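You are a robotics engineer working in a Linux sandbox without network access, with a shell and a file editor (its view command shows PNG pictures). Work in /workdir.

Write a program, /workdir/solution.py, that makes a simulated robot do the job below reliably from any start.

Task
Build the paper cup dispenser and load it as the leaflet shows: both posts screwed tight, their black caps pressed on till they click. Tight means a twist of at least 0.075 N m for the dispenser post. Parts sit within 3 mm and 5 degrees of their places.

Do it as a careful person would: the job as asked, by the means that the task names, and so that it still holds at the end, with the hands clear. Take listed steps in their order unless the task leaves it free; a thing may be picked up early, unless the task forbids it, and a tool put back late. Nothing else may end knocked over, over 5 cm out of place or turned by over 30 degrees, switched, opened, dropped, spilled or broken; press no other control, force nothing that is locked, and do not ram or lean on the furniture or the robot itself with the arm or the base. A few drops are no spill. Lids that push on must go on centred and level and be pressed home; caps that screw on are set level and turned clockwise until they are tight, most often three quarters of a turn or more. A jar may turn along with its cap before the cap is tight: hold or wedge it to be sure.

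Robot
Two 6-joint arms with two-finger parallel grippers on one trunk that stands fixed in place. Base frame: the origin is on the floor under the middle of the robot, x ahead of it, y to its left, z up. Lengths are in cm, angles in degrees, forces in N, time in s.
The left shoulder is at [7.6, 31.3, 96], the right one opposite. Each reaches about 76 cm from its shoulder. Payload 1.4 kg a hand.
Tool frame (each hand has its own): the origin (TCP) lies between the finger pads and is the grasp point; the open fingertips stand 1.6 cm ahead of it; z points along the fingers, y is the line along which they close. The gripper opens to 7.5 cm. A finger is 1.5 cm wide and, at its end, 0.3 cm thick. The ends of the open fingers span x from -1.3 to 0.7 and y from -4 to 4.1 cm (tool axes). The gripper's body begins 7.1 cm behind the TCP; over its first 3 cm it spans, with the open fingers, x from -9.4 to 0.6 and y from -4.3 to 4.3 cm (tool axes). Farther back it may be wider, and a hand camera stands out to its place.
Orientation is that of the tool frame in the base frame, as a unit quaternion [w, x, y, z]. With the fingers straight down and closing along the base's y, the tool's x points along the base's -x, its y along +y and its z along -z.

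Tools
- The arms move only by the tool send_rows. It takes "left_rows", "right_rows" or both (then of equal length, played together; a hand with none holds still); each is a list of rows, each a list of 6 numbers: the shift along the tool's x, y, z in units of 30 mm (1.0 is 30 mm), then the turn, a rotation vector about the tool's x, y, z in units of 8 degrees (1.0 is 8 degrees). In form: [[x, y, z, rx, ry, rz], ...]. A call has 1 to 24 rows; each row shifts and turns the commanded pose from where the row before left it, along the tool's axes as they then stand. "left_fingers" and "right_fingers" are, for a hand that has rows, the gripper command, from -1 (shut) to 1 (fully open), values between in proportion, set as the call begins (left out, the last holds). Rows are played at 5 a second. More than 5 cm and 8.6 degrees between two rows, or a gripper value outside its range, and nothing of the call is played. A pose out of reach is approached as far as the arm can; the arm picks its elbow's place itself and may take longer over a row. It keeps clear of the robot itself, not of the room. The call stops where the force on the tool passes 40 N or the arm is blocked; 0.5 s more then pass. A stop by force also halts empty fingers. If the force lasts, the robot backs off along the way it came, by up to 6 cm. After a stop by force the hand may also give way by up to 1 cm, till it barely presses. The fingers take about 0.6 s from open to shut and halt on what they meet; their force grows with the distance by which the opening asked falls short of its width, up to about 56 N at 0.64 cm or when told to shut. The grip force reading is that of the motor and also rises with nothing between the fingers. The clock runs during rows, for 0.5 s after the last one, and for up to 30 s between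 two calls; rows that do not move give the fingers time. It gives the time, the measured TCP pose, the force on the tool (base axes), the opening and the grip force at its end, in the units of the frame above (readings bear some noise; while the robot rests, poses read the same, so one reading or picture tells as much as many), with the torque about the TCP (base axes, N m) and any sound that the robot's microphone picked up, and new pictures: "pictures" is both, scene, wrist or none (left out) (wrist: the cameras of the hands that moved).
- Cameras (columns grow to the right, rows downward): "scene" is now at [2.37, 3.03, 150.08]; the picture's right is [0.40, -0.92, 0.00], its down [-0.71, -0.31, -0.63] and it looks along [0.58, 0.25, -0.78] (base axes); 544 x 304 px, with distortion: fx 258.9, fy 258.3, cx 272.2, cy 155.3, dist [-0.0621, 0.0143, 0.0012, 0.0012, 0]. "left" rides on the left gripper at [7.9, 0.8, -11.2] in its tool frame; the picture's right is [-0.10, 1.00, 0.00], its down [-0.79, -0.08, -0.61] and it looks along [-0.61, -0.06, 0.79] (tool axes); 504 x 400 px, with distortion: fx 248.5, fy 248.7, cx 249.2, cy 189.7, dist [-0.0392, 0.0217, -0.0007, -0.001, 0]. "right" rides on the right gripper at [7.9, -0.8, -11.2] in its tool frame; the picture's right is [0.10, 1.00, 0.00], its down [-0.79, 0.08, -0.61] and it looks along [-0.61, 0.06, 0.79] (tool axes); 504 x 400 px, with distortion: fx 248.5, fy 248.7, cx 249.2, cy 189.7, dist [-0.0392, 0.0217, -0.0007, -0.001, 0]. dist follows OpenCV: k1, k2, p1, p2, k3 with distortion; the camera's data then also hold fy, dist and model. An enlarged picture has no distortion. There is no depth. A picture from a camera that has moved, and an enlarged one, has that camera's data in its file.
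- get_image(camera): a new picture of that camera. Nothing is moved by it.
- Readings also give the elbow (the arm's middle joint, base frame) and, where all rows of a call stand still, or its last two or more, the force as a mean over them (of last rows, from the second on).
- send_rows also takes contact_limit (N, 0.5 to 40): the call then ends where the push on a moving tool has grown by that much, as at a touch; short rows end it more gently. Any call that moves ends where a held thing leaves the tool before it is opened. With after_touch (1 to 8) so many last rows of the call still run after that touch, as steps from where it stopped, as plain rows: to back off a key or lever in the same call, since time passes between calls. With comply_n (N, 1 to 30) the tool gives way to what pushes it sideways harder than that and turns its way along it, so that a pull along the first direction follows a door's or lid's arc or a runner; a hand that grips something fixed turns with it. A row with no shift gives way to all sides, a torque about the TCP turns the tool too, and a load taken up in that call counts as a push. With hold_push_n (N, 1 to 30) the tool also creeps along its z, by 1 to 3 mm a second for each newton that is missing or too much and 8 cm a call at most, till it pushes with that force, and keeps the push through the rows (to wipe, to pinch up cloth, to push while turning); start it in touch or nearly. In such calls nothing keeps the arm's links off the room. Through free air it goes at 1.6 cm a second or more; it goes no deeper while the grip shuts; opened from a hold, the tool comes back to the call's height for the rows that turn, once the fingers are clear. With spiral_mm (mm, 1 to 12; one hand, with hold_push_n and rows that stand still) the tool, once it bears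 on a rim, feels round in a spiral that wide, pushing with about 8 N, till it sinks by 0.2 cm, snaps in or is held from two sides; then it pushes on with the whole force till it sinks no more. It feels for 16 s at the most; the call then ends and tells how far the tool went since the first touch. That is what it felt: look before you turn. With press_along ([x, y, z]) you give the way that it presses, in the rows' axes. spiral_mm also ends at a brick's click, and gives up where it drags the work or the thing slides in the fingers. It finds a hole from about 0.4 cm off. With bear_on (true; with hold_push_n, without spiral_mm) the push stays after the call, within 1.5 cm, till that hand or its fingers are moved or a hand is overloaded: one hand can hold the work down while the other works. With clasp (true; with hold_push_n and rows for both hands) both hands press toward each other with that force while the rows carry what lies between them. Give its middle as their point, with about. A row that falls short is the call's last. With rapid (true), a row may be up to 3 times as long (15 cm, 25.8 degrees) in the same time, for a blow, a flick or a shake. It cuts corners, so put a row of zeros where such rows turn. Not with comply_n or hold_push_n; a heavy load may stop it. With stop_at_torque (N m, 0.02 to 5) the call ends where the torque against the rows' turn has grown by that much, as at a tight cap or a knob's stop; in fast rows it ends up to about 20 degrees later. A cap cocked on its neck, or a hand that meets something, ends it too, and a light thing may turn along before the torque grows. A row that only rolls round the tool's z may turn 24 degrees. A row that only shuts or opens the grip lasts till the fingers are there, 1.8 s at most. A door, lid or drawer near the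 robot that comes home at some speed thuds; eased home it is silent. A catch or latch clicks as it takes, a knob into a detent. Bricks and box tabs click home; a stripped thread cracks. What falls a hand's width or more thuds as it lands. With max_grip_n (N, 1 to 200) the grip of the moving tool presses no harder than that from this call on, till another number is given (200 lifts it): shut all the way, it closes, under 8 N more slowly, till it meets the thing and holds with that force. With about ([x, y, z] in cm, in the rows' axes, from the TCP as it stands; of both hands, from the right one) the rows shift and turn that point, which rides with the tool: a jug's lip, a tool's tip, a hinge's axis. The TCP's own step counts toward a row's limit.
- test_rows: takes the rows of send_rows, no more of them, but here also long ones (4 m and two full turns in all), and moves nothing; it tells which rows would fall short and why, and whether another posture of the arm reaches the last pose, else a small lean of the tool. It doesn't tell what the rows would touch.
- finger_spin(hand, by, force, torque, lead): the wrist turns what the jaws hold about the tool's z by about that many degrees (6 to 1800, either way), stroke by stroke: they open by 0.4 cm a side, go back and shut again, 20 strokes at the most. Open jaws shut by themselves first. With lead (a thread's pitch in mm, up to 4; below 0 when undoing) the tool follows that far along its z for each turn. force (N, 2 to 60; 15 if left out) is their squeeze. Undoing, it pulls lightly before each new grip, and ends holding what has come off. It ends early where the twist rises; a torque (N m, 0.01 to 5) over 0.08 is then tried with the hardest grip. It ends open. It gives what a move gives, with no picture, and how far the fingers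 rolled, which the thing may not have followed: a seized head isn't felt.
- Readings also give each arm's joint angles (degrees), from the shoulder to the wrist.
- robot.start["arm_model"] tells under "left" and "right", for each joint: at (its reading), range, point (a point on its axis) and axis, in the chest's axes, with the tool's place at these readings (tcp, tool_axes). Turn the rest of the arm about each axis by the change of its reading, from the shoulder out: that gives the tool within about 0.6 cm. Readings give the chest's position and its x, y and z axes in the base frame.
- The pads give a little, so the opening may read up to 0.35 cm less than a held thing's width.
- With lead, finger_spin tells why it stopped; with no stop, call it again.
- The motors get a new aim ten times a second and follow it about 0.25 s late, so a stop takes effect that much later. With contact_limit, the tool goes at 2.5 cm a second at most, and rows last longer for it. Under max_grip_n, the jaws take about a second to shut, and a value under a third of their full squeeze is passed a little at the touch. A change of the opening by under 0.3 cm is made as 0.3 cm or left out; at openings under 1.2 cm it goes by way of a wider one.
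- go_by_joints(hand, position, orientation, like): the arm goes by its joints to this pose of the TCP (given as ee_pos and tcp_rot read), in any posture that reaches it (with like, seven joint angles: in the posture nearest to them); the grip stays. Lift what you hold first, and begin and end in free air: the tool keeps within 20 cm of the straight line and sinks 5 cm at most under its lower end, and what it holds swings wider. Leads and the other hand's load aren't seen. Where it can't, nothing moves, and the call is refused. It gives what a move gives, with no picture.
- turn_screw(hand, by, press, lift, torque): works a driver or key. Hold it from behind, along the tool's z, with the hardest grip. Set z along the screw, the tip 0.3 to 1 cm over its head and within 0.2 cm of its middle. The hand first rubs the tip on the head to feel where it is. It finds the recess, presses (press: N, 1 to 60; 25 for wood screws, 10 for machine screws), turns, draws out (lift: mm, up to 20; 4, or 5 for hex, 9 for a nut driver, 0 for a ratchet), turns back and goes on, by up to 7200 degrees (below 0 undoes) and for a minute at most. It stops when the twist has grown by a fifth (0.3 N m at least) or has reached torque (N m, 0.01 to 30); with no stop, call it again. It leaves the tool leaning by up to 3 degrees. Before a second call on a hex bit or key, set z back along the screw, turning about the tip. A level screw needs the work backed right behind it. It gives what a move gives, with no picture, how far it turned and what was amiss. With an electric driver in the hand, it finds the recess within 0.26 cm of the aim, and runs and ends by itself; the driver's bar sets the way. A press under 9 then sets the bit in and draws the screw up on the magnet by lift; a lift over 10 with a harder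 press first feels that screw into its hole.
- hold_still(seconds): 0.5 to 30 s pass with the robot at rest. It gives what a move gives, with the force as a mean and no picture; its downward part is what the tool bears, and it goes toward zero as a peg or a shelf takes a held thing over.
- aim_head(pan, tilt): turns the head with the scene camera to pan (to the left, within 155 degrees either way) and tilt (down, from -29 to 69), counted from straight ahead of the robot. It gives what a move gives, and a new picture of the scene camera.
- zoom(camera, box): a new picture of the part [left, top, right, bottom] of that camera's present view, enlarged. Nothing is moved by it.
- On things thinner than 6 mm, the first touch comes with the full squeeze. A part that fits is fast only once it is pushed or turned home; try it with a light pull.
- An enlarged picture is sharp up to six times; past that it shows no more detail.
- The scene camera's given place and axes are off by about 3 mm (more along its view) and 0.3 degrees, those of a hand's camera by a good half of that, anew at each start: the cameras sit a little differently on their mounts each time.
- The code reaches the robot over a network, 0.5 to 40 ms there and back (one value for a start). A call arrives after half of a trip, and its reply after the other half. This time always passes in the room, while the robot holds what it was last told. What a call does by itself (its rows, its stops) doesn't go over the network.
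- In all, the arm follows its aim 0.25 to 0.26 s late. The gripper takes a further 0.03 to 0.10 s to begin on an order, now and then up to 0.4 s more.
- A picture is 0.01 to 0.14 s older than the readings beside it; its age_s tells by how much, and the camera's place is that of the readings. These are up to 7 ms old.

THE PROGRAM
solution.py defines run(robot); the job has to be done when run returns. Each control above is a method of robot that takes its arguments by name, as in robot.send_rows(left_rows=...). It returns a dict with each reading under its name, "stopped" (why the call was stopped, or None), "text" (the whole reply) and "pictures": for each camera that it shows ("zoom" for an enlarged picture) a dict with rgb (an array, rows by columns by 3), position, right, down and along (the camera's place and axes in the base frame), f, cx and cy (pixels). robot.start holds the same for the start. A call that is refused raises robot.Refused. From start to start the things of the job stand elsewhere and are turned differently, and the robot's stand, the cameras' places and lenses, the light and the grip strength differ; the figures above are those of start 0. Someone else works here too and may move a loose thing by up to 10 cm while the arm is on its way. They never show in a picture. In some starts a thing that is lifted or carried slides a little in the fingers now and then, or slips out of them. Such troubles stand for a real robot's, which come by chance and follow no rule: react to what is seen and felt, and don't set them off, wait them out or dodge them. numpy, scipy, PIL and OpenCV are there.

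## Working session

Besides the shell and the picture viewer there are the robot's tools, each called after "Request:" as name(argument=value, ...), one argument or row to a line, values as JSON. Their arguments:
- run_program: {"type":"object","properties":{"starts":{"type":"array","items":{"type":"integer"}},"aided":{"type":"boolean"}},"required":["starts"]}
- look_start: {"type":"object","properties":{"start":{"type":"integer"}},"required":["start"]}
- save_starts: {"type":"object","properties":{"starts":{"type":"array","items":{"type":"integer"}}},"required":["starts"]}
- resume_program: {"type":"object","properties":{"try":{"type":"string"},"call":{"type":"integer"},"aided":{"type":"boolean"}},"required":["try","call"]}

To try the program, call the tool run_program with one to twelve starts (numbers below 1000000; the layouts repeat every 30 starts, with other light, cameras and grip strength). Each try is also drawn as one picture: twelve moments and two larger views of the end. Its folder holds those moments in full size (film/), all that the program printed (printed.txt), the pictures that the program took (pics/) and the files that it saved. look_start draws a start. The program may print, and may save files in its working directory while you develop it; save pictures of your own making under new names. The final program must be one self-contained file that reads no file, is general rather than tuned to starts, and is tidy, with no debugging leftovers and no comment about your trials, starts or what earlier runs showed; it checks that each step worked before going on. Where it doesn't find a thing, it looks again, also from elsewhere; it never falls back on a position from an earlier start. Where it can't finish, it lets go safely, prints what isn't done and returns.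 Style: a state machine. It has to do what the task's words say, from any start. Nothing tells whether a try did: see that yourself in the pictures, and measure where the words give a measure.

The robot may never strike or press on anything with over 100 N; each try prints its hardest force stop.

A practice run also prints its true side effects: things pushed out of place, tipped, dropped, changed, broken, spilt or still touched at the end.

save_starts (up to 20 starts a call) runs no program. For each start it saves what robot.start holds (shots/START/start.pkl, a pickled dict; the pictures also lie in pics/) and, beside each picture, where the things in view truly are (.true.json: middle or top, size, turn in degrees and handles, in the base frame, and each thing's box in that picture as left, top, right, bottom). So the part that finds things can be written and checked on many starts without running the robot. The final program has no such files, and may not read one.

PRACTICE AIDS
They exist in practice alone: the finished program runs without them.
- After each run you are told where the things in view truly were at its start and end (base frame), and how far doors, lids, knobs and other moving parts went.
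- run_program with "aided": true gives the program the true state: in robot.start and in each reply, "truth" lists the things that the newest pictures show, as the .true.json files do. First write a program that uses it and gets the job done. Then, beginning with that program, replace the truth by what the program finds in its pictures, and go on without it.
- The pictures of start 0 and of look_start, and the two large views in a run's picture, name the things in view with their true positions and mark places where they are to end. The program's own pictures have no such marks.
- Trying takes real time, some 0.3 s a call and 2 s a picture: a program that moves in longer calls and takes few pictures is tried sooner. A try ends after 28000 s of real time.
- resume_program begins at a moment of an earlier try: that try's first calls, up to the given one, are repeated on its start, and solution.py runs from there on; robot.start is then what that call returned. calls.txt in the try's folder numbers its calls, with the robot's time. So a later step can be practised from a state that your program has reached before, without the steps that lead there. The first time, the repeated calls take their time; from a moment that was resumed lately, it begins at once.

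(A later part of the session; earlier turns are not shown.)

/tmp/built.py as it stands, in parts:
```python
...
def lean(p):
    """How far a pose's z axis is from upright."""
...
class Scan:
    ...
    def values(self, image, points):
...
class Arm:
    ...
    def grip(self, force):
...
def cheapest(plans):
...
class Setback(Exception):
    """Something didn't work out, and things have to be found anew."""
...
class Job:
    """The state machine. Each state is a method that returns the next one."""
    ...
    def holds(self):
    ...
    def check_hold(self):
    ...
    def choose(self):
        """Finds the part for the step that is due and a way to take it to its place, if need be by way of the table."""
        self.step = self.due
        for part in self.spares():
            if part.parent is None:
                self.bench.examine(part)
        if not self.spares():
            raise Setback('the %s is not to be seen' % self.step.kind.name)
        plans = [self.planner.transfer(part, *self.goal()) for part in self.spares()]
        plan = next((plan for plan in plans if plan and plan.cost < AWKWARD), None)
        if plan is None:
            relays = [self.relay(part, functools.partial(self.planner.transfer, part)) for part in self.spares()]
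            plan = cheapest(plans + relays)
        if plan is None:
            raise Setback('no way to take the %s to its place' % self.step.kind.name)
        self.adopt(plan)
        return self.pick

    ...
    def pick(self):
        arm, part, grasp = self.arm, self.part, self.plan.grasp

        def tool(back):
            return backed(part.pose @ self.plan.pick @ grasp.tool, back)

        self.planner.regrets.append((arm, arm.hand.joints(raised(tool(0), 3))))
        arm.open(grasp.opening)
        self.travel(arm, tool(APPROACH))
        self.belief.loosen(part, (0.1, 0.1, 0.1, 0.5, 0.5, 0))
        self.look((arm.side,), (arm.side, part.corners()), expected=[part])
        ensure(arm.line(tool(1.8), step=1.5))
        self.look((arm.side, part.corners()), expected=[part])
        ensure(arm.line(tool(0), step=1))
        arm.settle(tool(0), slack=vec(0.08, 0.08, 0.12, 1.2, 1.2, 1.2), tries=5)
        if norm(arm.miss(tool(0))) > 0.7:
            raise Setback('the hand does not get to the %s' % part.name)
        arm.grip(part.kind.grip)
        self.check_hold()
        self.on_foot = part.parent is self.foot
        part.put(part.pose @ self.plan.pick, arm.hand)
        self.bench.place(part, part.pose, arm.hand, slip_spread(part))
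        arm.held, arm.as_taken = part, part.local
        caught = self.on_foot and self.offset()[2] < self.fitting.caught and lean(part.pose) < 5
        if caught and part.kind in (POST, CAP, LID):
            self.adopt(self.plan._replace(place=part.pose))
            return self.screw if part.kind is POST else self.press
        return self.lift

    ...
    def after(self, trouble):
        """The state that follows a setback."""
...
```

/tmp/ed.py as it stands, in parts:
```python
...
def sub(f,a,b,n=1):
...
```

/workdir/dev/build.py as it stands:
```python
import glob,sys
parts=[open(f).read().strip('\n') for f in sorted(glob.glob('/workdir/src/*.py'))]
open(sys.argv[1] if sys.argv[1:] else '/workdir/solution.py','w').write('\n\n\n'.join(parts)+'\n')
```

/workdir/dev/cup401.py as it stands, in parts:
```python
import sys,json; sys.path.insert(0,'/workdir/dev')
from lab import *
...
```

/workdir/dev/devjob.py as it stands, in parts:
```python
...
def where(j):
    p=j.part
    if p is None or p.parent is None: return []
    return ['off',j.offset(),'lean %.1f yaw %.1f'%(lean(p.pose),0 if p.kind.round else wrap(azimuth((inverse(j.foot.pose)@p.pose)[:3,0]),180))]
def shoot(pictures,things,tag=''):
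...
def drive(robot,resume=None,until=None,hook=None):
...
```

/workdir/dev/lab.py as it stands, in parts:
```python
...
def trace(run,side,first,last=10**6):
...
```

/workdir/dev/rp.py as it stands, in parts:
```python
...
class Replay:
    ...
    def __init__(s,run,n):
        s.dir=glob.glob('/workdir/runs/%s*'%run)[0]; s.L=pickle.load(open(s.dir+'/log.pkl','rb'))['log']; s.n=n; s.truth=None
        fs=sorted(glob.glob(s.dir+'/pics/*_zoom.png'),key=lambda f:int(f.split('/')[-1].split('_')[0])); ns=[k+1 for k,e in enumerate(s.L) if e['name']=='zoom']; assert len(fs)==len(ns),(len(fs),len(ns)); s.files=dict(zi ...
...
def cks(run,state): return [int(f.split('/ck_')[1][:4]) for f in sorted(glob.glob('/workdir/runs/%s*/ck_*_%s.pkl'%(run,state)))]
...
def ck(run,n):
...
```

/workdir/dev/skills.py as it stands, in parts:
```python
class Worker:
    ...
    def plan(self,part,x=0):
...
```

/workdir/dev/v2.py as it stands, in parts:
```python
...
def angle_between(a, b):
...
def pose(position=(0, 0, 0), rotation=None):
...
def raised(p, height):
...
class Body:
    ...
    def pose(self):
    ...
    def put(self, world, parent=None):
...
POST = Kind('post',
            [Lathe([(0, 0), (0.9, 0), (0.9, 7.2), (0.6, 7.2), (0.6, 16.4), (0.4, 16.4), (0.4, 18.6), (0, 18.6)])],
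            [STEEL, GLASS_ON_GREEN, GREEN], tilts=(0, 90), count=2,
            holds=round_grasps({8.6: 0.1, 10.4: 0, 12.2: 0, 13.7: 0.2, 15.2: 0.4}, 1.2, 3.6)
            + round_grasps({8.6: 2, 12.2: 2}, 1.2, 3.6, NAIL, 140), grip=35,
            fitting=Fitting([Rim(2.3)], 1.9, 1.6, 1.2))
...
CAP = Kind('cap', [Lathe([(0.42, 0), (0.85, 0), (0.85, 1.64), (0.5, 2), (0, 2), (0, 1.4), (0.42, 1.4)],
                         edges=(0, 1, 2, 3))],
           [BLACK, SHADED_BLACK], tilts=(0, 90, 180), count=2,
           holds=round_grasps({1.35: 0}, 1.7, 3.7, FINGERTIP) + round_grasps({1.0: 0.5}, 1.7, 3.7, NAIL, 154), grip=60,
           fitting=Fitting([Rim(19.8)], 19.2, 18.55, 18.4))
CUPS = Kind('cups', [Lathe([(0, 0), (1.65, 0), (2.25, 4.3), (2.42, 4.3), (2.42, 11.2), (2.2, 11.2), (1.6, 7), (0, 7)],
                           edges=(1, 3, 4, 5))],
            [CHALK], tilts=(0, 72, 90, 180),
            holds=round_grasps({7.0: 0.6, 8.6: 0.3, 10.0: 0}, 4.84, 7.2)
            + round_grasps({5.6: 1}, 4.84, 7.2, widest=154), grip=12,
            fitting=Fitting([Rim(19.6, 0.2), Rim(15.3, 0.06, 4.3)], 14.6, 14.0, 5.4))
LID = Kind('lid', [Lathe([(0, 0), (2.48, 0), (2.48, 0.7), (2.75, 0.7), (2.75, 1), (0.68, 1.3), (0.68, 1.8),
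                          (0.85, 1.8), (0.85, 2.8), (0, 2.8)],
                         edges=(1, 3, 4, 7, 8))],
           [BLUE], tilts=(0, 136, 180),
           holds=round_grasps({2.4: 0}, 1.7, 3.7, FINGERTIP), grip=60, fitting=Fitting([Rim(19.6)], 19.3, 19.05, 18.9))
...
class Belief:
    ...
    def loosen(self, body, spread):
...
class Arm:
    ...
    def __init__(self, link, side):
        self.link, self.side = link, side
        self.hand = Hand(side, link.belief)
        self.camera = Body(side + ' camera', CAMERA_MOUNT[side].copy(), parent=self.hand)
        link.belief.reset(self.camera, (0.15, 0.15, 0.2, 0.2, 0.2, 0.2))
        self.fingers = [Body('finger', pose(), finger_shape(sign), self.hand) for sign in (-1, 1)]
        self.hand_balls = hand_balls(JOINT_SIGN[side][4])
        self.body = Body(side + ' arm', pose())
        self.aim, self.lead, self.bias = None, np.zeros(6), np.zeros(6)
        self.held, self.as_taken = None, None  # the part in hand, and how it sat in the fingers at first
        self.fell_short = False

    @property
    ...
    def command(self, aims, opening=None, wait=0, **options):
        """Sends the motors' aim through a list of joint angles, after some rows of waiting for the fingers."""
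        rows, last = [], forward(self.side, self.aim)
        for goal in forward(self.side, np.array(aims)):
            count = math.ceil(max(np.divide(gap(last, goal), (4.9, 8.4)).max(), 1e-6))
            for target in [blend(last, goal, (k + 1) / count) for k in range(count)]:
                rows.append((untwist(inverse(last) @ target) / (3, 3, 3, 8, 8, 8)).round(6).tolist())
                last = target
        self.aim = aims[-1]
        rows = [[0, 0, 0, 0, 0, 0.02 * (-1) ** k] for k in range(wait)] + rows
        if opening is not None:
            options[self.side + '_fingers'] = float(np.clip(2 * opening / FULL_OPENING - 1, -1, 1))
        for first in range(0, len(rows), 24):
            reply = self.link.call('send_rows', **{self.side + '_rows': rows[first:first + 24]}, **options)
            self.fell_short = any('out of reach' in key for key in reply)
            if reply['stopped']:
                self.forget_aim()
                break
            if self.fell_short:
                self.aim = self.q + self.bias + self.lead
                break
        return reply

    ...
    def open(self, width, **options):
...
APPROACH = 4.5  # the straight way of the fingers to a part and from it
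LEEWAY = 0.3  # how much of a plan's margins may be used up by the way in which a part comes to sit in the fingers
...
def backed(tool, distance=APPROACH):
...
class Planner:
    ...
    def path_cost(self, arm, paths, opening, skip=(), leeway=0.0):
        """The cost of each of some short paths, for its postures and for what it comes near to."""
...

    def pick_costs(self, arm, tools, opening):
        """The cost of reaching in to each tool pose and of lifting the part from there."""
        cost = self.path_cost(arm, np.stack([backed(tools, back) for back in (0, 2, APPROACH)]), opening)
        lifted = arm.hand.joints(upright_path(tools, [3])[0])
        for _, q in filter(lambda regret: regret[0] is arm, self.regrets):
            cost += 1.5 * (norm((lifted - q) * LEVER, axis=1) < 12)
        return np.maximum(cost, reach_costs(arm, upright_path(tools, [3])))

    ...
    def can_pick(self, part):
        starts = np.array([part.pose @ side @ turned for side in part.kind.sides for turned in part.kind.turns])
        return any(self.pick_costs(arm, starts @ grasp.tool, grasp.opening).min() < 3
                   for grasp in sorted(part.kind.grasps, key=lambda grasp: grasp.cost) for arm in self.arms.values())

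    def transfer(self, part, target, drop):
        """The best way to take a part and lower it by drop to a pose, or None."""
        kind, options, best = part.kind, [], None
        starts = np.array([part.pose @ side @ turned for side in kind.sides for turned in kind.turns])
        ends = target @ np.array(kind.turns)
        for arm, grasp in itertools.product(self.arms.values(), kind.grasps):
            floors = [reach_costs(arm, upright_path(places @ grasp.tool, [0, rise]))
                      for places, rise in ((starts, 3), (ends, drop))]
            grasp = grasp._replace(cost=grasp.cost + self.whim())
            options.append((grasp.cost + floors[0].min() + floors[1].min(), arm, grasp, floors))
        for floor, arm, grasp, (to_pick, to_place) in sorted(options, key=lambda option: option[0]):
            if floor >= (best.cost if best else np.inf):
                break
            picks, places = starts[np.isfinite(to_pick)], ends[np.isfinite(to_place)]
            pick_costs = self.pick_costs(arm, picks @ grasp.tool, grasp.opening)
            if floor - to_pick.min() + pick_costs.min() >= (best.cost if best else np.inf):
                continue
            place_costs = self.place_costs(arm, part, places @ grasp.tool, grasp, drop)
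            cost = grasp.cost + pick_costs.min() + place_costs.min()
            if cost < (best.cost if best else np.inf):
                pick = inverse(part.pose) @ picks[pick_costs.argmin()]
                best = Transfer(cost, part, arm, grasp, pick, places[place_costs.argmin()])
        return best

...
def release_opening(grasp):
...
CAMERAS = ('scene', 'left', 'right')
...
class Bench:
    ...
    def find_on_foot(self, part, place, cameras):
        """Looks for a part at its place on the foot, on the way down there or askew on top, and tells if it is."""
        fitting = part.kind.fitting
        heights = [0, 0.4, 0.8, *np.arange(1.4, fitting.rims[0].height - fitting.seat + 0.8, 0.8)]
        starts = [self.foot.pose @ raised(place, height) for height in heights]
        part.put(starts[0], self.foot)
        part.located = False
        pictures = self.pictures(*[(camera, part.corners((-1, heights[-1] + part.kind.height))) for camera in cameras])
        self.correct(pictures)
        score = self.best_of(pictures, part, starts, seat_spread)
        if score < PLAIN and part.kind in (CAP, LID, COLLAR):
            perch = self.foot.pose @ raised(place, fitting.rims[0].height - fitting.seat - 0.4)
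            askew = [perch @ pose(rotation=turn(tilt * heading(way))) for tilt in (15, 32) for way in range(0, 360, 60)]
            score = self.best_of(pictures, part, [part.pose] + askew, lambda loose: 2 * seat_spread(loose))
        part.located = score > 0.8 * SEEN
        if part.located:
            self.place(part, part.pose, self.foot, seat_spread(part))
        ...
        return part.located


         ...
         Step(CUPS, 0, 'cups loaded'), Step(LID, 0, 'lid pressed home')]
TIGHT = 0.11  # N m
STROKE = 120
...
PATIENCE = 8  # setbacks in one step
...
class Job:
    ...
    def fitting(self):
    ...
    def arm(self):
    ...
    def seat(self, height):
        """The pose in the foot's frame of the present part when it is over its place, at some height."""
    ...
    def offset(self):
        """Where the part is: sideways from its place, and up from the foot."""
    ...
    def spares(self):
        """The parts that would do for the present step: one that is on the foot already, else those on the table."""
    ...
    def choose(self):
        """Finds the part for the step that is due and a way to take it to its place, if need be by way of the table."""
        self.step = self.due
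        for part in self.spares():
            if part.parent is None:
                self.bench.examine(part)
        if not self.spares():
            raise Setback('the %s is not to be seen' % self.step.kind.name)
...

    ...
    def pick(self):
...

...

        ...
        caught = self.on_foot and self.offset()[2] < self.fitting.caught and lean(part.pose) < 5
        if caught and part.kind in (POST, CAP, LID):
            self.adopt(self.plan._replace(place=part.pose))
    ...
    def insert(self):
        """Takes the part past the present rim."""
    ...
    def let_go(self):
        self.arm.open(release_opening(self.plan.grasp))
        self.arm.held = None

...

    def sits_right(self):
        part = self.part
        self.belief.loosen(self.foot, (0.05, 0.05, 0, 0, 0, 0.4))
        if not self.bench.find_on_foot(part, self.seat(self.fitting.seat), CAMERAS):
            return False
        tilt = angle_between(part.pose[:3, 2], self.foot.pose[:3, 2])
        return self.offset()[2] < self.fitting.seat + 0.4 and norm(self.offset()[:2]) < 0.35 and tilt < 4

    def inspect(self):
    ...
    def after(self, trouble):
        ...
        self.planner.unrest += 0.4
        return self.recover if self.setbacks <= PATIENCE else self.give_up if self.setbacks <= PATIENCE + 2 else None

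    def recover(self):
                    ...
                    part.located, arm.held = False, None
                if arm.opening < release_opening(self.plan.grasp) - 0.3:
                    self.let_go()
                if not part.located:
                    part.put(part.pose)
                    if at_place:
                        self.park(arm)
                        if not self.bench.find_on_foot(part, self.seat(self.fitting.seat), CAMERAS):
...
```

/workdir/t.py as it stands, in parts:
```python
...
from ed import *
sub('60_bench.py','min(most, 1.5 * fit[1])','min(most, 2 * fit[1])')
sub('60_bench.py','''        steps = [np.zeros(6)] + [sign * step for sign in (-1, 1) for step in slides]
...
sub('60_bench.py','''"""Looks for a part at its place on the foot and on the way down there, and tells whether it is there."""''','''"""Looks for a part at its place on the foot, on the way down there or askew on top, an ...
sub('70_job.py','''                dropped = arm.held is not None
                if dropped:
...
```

```bash
cd /workdir && cp -r src dev/src_036 && cat dev/ed.py && cat > /tmp/e.py <<'E'
import sys; sys.path.insert(0,'/workdir/dev')
from ed import sub
sub('45_arm.py',"        self.fell_short = False\n","        self.fell_short = self.shut = False\n")
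sub('45_arm.py',"""        if opening is not None:
            options[""","""        if opening is not None:
            self.shut = opening == 0
            options[""")
sub('50_planner.py','''    def pick_costs(self, arm, tools, opening):
        """The cost of reaching in to each tool pose and of lifting the part from there."""
        cost = self.path_cost(arm, np.stack([backed(tools, back) for back in (0, 2, APPROACH)]), opening)
''','''    def pick_costs(self, arm, part, tools, grasp):
        """The cost of reaching in to each tool pose, of shutting the fingers and of lifting the part from there."""
        cost = self.path_cost(arm, np.stack([backed(tools, back) for back in (0, 2, APPROACH)]), grasp.opening)
        if part.parent is self.bench.foot:
            cost = np.maximum(cost, self.path_cost(arm, tools[None], grasp.width, [part], LEEWAY / 2))
''')
sub('50_planner.py',"self.pick_costs(arm, starts @ grasp.tool, grasp.opening)","self.pick_costs(arm, part, starts @ grasp.tool, grasp)")
sub('50_planner.py',"self.pick_costs(arm, picks @ grasp.tool, grasp.opening)","self.pick_costs(arm, part, picks @ grasp.tool, grasp)")
sub('60_bench.py',"""        starts = [self.foot.pose @ raised(place, height) for height in heights]
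""","""        if part.kind is CUPS:  # only the tube's mouth can hold them up
            heights = [height for height in heights if not 0 < height < fitting.released - fitting.seat - 2.5]
        starts = [self.foot.pose @ raised(place, height) for height in heights]
""")
sub('70_job.py',"""        self.arm.open(release_opening(self.plan.grasp))
""","""        self.arm.open(max(release_opening(self.plan.grasp), self.arm.opening + 1))
""")
sub('70_job.py','''    def sits_right(self):
        part = self.part
        self.belief.loosen(self.foot, (0.05, 0.05, 0, 0, 0, 0.4))
        if not self.bench.find_on_foot(part, self.seat(self.fitting.seat), CAMERAS):
            return False
        tilt = angle_between(part.pose[:3, 2], self.foot.pose[:3, 2])
        return self.offset()[2] < self.fitting.seat + 0.4 and norm(self.offset()[:2]) < 0.35 and tilt < 4
''','''    def is_seated(self):
        aside, above = norm(self.offset()[:2]), self.offset()[2] - self.fitting.seat
        if self.part.kind is CUPS:  # the tube keeps them straight, and one of their rims looks like the next
            return aside < 1 and above < 0.7
        return aside < 0.35 and above < 0.4 and angle_between(self.part.pose[:3, 2], self.foot.pose[:3, 2]) < 4

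    def sits_right(self):
        self.belief.loosen(self.foot, (0.05, 0.05, 0, 0, 0, 0.4))
        return self.bench.find_on_foot(self.part, self.seat(self.fitting.seat), CAMERAS) and self.is_seated()
''')
sub('70_job.py','''        self.step = self.due
        for part in self.spares():
''','''        self.step = self.due
        if self.part in self.spares() and self.part.kind not in FORCED and self.is_seated():
            return self.inspect
        for part in self.spares():
''')
sub('70_job.py',"if caught and part.kind in (POST, CAP, LID):","if caught and part.kind in FORCED:")
sub('70_job.py',"TIGHT = 0.11","FORCED = (POST, CAP, LID)  # the parts that have to be screwed or pressed home\nTIGHT = 0.11")
sub('70_job.py',"""        return self.recover if self.setbacks <= PATIENCE else self.give_up if self.setbacks <= PATIENCE + 2 else None
""","""        return self.recover if self.setbacks <= PATIENCE + 4 else None
""")
sub('70_job.py',"""                if arm.opening < release_opening(self.plan.grasp) - 0.3:
""","""                if arm.shut:
""")
sub('70_job.py',"""                            part.put(part.pose)
        return self.review
""","""                            part.put(part.pose)
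        return self.review if self.setbacks <= PATIENCE else self.give_up
""")
E
python /tmp/e.py && python dev/build.py /tmp/built.py && awk 'length>120' /tmp/built.py; grep -n "pick_costs" dev/*.py | grep -v "core.py\|v1.py\|v2.py" | head; ls -d runs/034*; cat dev/exp.py
```

```text
import re
def sub(f,a,b,n=1):
    s=open('/workdir/src/'+f).read(); assert s.count(a)>=1,(f,a); assert n!=1 or s.count(a)==1,(f,a,s.count(a)); open('/workdir/src/'+f,'w').write(s.replace(a,b))
dev/t10.py:12:            c=P.pick_costs(arm,part,tools[al],g.opening)
runs/034_start363
runs/034_start366
runs/034_start369
runs/034_start378
runs/034_start383
runs/034_start384
runs/034_start387
runs/034_start389
from devjob import *
def go(robot): drive(robot,until=lambda j:j.setbacks>3)
```

```bash
cd /workdir && cat > /tmp/e.py <<'E'
import sys; sys.path.insert(0,'/workdir/dev')
from ed import sub
sub('70_job.py',"return aside < 1 and above < 0.7","return aside < 1 and abs(above) < 0.7")
sub('70_job.py',"""        return aside < 0.35 and above < 0.4 and angle_between(self.part.pose[:3, 2], self.foot.pose[:3, 2]) < 4
""","""        return aside < 0.35 and -0.7 < above < 0.4 and angle_between(self.part.pose[:3, 2], self.foot.pose[:3, 2]) < 4
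""")
sub('70_job.py',"""        self.check_hold()
        self.on_foot = part.parent is self.foot
""","""        self.on_foot = part.parent is self.foot
        part.located = self.holds() or not self.on_foot
        self.check_hold()
""")
E
python /tmp/e.py && python dev/build.py /tmp/built.py && awk 'length>120' /tmp/built.py
cat > /tmp/insp.py <<'E'
import sys; sys.path.insert(0,'/workdir/dev')
from rp import *
import os
for d in sorted(sum([glob.glob('/workdir/runs/%s*'%a) for a in sys.argv[1:]],[])):
    run=os.path.basename(d)
    for n in cks(run,'inspect')[-3:]:
        try:
            j=ck(run,n)
            if j.part.kind is not CUPS: continue
            r=j.sits_right(); print(run,n,r,j.offset(),'lean %.1f'%lean(j.part.pose),flush=True)
        except Exception as e: print(run,n,'ERR',repr(e)[:80])
E
OMP_NUM_THREADS=1 timeout 280 python /tmp/insp.py 031 032 > /tmp/i1.txt & OMP_NUM_THREADS=1 timeout 280 python /tmp/insp.py 033 034 029 028 > /tmp/i2.txt; wait; cat /tmp/i1.txt /tmp/i2.txt; ls runs/034_start363 | grep ck_ | tail -22 | tr '\n' ' '
```

```text
031_start300 817 True [-0.03 -0.06  5.55] lean 0.7
031_start304 726 True [ 0.01 -0.13  5.57] lean 0.8
031_start305 713 True [-0.09  0.12  5.58] lean 1.2
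031_start308 1006 True [-0.04  0.03  5.58] lean 1.2
031_start311 857 True [-0.15  0.21  5.67] lean 2.7
031_start313 818 True [0.27 0.11 5.59] lean 3.1
031_start320 802 True [0.   0.04 5.66] lean 2.1
031_start327 911 True [-0.03  0.18  5.7 ] lean 3.4
032_start330 821 True [ 0.03 -0.13  5.51] lean 0.8
032_start338 877 True [ 0.18 -0.02  5.65] lean 2.0
032_start351 813 True [0.05 0.06 5.63] lean 1.9
032_start354 837 True [ 0.05 -0.07  5.53] lean 1.1
032_start355 726 True [-0.03  0.18  5.63] lean 1.3
032_start359 878 True [-0.    0.01  5.54] lean 0.7
028_start213 845 True [0.04 0.12 5.58] lean 1.1
028_start216 844 True [0.06 0.02 5.64] lean 1.2
028_start219 828 True [-0.01  0.09  5.57] lean 0.8
028_start224 843 True [0.03 0.1  5.62] lean 1.1
028_start225 799 True [ 0.08 -0.04  5.52] lean 1.2
028_start239 825 True [0.01 0.09 5.52] lean 1.9
029_start242 980 True [-0.15 -0.09  5.61] lean 1.2
029_start246 752 True [0.18 0.07 5.58] lean 2.3
029_start250 883 True [-0.07  0.15  5.56] lean 1.0
029_start256 986 True [-0.04  0.11  5.58] lean 0.7
029_start258 820 True [ 0.22 -0.06  5.6 ] lean 1.8
029_start259 975 True [ 0.21 -0.07  5.57] lean 1.0
029_start263 817 True [0.06 0.1  5.64] lean 1.7
029_start268 805 True [-0.07  0.04  5.61] lean 0.7
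033_start360 811 True [0.03 0.14 5.57] lean 1.9
033_start379 831 True [ 0.06 -0.02  5.54] lean 1.4
034_start363 832 True [0.03 0.02 5.59] lean 0.5
034_start366 1165 True [0.   0.24 5.61] lean 2.0
034_start369 801 True [0.13 0.04 5.63] lean 1.7
034_start378 809 True [0.02 0.12 5.59] lean 1.4
034_start383 861 True [0.01 0.25 5.74] lean 2.5
034_start384 1013 False [-0.14  0.17 18.06] lean 2.4
034_start387 766 True [0.05 0.05 5.63] lean 1.6
034_start389 927 True [-0.04 -0.14  5.52] lean 0.9
ck_0762_lift.pkl ck_0764_redirect.pkl ck_0774_align.pkl ck_0784_insert.pkl ck_0790_align.pkl ck_0817_insert.pkl ck_0826_slide.pkl ck_0830_release.pkl ck_0832_inspect.pkl ck_0835_review.pkl ck_0847_pick.pkl ck_0855_lift.pkl ck_0857_redirect.pkl ck_0867_align.pkl ck_0879_insert.pkl ck_0894_align.pkl ck_0911_insert.pkl ck_0919_slide.pkl ck_0921_press.pkl ck_0922_release.pkl ck_0924_inspect.pkl ck_0927_review.pkl 
```

```bash
cd /workdir && cat > /tmp/st.py <<'E'
import glob,re,collections,numpy as np
seat={'post':1.2,'blue plate':8.4,'collar':8.4,'tube':9.6,'white plate':17.6,'cap':18.4,'cups':5.4,'lid':18.9}
D=collections.defaultdict(list)
for f in sorted(glob.glob('runs/02[89]*/trace.txt')+glob.glob('runs/03[1-4]*/trace.txt')):
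    blocks=re.split(r'\n(?=\[\d+ \d+s\] [A-Z_]{4,})',open(f).read())
    for b,nx in zip(blocks,blocks[1:]):
        if '] INSPECT' not in b.split('\n')[0]: continue
        bo=re.findall(r'best_of ([a-z ]+?) (\d\.\d\d)',b)
        offs=re.findall(r'off \[([^\]]*)\] lean ([\d.]+)',b)
        if not bo or not offs: continue
        o=np.array(offs[-1][0].split(),float); k=bo[-1][0]
        D[k].append((np.hypot(*o[:2]),o[2]-seat[k],float(offs[-1][1]),float(bo[-1][1]),len(bo),'SETBACK' in nx.split('\n')[0],f))
for k,R in D.items():
    A=np.array([r[:6] for r in R],float); g=A[A[:,5]==0]
    print('%-12s n %d fails %d multi %d | aside p50 %.2f max %.2f | above min %.2f p50 %.2f max %.2f | lean p50 %.1f max %.1f | score min %.2f p50 %.2f'%(k,len(A),A[:,5].sum(),(g[:,4]>1).sum(),np.median(g[:,0]),g[:,0].max(),g[:,1].min(),np.median(g[:,1]),g[:,1].max(),np.median(g[:,2]),g[:,2].max(),g[:,3].min(),np.median(g[:,3])))
    for r in R:
        if r[5]: print('     ',np.round(r[:5],2),r[6])
E
python /tmp/st.py
```

```text
post         n 84 fails 0 multi 0 | aside p50 0.05 max 0.09 | above min 0.00 p50 0.07 max 0.12 | lean p50 0.5 max 1.6 | score min 0.50 p50 0.60
blue plate   n 42 fails 0 multi 0 | aside p50 0.05 max 0.11 | above min -0.02 p50 0.07 max 0.10 | lean p50 0.7 max 0.9 | score min 0.62 p50 0.76
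collar       n 42 fails 0 multi 0 | aside p50 0.09 max 0.15 | above min 0.08 p50 0.09 max 0.12 | lean p50 0.4 max 0.7 | score min 0.49 p50 0.60
tube         n 42 fails 0 multi 0 | aside p50 0.14 max 0.33 | above min 0.09 p50 0.14 max 0.25 | lean p50 0.5 max 2.8 | score min 0.33 p50 0.42
white plate  n 41 fails 0 multi 0 | aside p50 0.08 max 0.19 | above min 0.08 p50 0.13 max 0.16 | lean p50 0.5 max 0.8 | score min 0.41 p50 0.63
cap          n 83 fails 5 multi 0 | aside p50 0.06 max 0.11 | above min -0.17 p50 0.16 max 0.22 | lean p50 1.0 max 2.6 | score min 0.35 p50 0.66
      [0.05 0.28 0.9  0.61 1.  ] runs/029_start256/trace.txt
      [0.02 0.28 0.8  0.62 1.  ] runs/031_start308/trace.txt
      [0.07 0.3  0.6  0.62 1.  ] runs/032_start338/trace.txt
      [0.1  0.26 0.9  0.59 1.  ] runs/034_start378/trace.txt
      [0.23 0.3  2.6  0.29 1.  ] runs/034_start384/trace.txt
cups         n 38 fails 0 multi 2 | aside p50 0.13 max 0.29 | above min 0.11 p50 0.19 max 0.34 | lean p50 1.2 max 3.4 | score min 0.30 p50 0.39
lid          n 38 fails 0 multi 0 | aside p50 0.14 max 0.26 | above min 0.05 p50 0.08 max 0.10 | lean p50 0.8 max 1.2 | score min 0.52 p50 0.58
```

```bash
cd /workdir && cat > /tmp/e.py <<'E'
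import sys; sys.path.insert(0,'/workdir/dev')
from ed import sub
sub('70_job.py',"return aside < 0.35 and","return aside < 0.45 and")
sub('70_job.py',"""        if self.part in self.spares() and self.part.kind not in FORCED and self.is_seated():
            return self.inspect
""","")
sub('70_job.py',"""            plan = cheapest(plans + relays)
""","""            plan = cheapest(plans + relays)
        put_in = self.part in self.spares() and self.part.parent is self.foot and self.part.kind not in FORCED
        if put_in and (plan is None or self.is_seated()):
            return self.inspect
""")
E
python /tmp/e.py && python dev/build.py /tmp/built.py && awk 'length>120' /tmp/built.py
cat > dev/exp.py <<'E'
from devjob import *
def hook(job):
    for a in job.arms.values(): a.shut=a is job.arm
    job.arm.open(6.5); job.arm.grip(12)
    real=Job.sits_right; count=[0]
    def fake(j):
        r=real(j)
        if j.part.kind is CUPS and count[0]<6:
            count[0]+=1; j.part.local=pose((0,0,5.4+(3.1 if count[0]<=3 else 8))); j.part.located=True; return False
        return r
    Job.sits_right=fake
    return job.after(Setback('test slip'))
def go(robot): drive(robot,resume=('034_start363',826),hook=hook)
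E
cp dev/driver.py solution.py
```

```text
(no output)
```

Request:
resume_program(
  try="034_start363",
  call=826,
  aided=true,
)

```text
start 363: the program ran to its end; ended at 1269 s after 137 calls; force stops 0; side effects: none; picture: runs/037_start363/film.png
truly, at the start (base frame, cm): dispenser foot middle [50.2, -2.1, 74.1], turned -85.0 degrees; blue ring plate middle [44.8, 31.5, 75.0], turned -2.0 degrees; rubber collar middle [47.4, 20.4, 74.9], turned -92.0 degrees; clear dispenser tube middle [64.8, 16.6, 78.4], turned -85.0 degrees; white ring plate middle [44.3, -29.0, 75.0], turned 0.0 degrees; tasting cup stack middle [61.2, -19.8, 79.4], turned 84.0 degrees; dispenser lid middle [47.1, -19.4, 75.2], turned 120.0 degrees; dispenser post middle [58.3, 32.6, 83.1], turned -92.0 degrees; dispenser post middle [57.8, -30.5, 83.1], turned -90.0 degrees; post cap middle [39.1, 17.0, 74.8], turned -178.0 degrees; post cap middle [39.9, -9.9, 73.8], turned 6.0 degrees; first dispenser parts board middle [48.6, 25.9, 73.9], turned -92.0 degrees; second dispenser parts board middle [48.3, -23.5, 73.9], turned -90.0 degrees
truly, at the end (base frame, cm): dispenser foot middle [50.3, -2.1, 74.1], turned -85.0 degrees; blue ring plate middle [50.3, -2.1, 81.8], turned -85.0 degrees; rubber collar middle [50.3, -2.1, 82.5], turned -112.0 degrees; clear dispenser tube middle [50.4, -2.1, 87.6], turned -130.0 degrees; white ring plate middle [50.3, -2.1, 91.0], turned 95.0 degrees; tasting cup stack middle [50.3, -2.2, 84.0], turned 109.0 degrees; dispenser lid middle [50.4, -2.1, 93.3], turned 144.0 degrees; dispenser post middle [49.9, 3.1, 83.5], turned -119.0 degrees; dispenser post middle [50.7, -7.3, 83.5], turned -67.0 degrees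; post cap middle [49.9, 3.1, 92.4], turned 177.0 degrees; post cap middle [50.7, -7.3, 92.4], turned -38.0 degrees; first dispenser parts board middle [48.6, 25.9, 73.9], turned -92.0 degrees; second dispenser parts board middle [48.3, -23.5, 73.9], turned -90.0 degrees
[827 1050s]    ! ['heard: thud']
Setback: test slip.
[852] inspect: Setback: the cups does not sit right.
[871] inspect: Setback: the cups does not sit right.
[885] pick: Setback: the cups is not where it was.
[963 1269s] END fitted 10
calls 137 real 756 cpu 482 MB 233 {'send_rows': 161, 'zoom': 115}
```

```bash
cd /workdir && printf 'from devjob import *\ndef go(robot): drive(robot,until=lambda j:j.setbacks>3)\n' > dev/exp.py && python dev/build.py && cp solution.py dev/v3.py && awk 'length>120' solution.py | wc -l && python -c "import ast;ast.parse(open('solution.py').read())" && diff dev/v2.py dev/v3.py
```

```text
0
1190c1190
<         self.fell_short = False
---
>         self.fell_short = self.shut = False
1244a1245
>             self.shut = opening == 0
1555,1557c1556,1560
<     def pick_costs(self, arm, tools, opening):
<         """The cost of reaching in to each tool pose and of lifting the part from there."""
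<         cost = self.path_cost(arm, np.stack([backed(tools, back) for back in (0, 2, APPROACH)]), opening)
---
>     def pick_costs(self, arm, part, tools, grasp):
>         """The cost of reaching in to each tool pose, of shutting the fingers and of lifting the part from there."""
>         cost = self.path_cost(arm, np.stack([backed(tools, back) for back in (0, 2, APPROACH)]), grasp.opening)
>         if part.parent is self.bench.foot:
>             cost = np.maximum(cost, self.path_cost(arm, tools[None], grasp.width, [part], LEEWAY / 2))
1575c1578
<         return any(self.pick_costs(arm, starts @ grasp.tool, grasp.opening).min() < 3
---
>         return any(self.pick_costs(arm, part, starts @ grasp.tool, grasp).min() < 3
1592c1595
<             pick_costs = self.pick_costs(arm, picks @ grasp.tool, grasp.opening)
---
>             pick_costs = self.pick_costs(arm, part, picks @ grasp.tool, grasp)
1939a1943,1944
>         if part.kind is CUPS:  # only the tube's mouth can hold them up
>             heights = [height for height in heights if not 0 < height < fitting.released - fitting.seat - 2.5]
1973a1979
> FORCED = (POST, CAP, LID)  # the parts that have to be screwed or pressed home
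2184a2191,2193
>         put_in = self.part in self.spares() and self.part.parent is self.foot and self.part.kind not in FORCED
>         if put_in and (plan is None or self.is_seated()):
>             return self.inspect
2221d2229
<         self.check_hold()
2222a2231,2232
>         part.located = self.holds() or not self.on_foot
>         self.check_hold()
2227c2237
<         if caught and part.kind in (POST, CAP, LID):
---
>         if caught and part.kind in FORCED:
2404c2414
<         self.arm.open(release_opening(self.plan.grasp))
---
>         self.arm.open(max(release_opening(self.plan.grasp), self.arm.opening + 1))
2412a2423,2428
>     def is_seated(self):
>         aside, above = norm(self.offset()[:2]), self.offset()[2] - self.fitting.seat
>         if self.part.kind is CUPS:  # the tube keeps them straight, and one of their rims looks like the next
>             return aside < 1 and abs(above) < 0.7
>         return aside < 0.45 and -0.7 < above < 0.4 and angle_between(self.part.pose[:3, 2], self.foot.pose[:3, 2]) < 4
> 
2414d2429
<         part = self.part
2416,2419c2431
<         if not self.bench.find_on_foot(part, self.seat(self.fitting.seat), CAMERAS):
<             return False
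<         tilt = angle_between(part.pose[:3, 2], self.foot.pose[:3, 2])
<         return self.offset()[2] < self.fitting.seat + 0.4 and norm(self.offset()[:2]) < 0.35 and tilt < 4
---
>         return self.bench.find_on_foot(self.part, self.seat(self.fitting.seat), CAMERAS) and self.is_seated()
2449c2461
<         return self.recover if self.setbacks <= PATIENCE else self.give_up if self.setbacks <= PATIENCE + 2 else None
---
>         return self.recover if self.setbacks <= PATIENCE + 4 else None
2464c2476
<                 if arm.opening < release_opening(self.plan.grasp) - 0.3:
---
>                 if arm.shut:
2472c2484
<         return self.review
---
>         return self.review if self.setbacks <= PATIENCE else self.give_up
```

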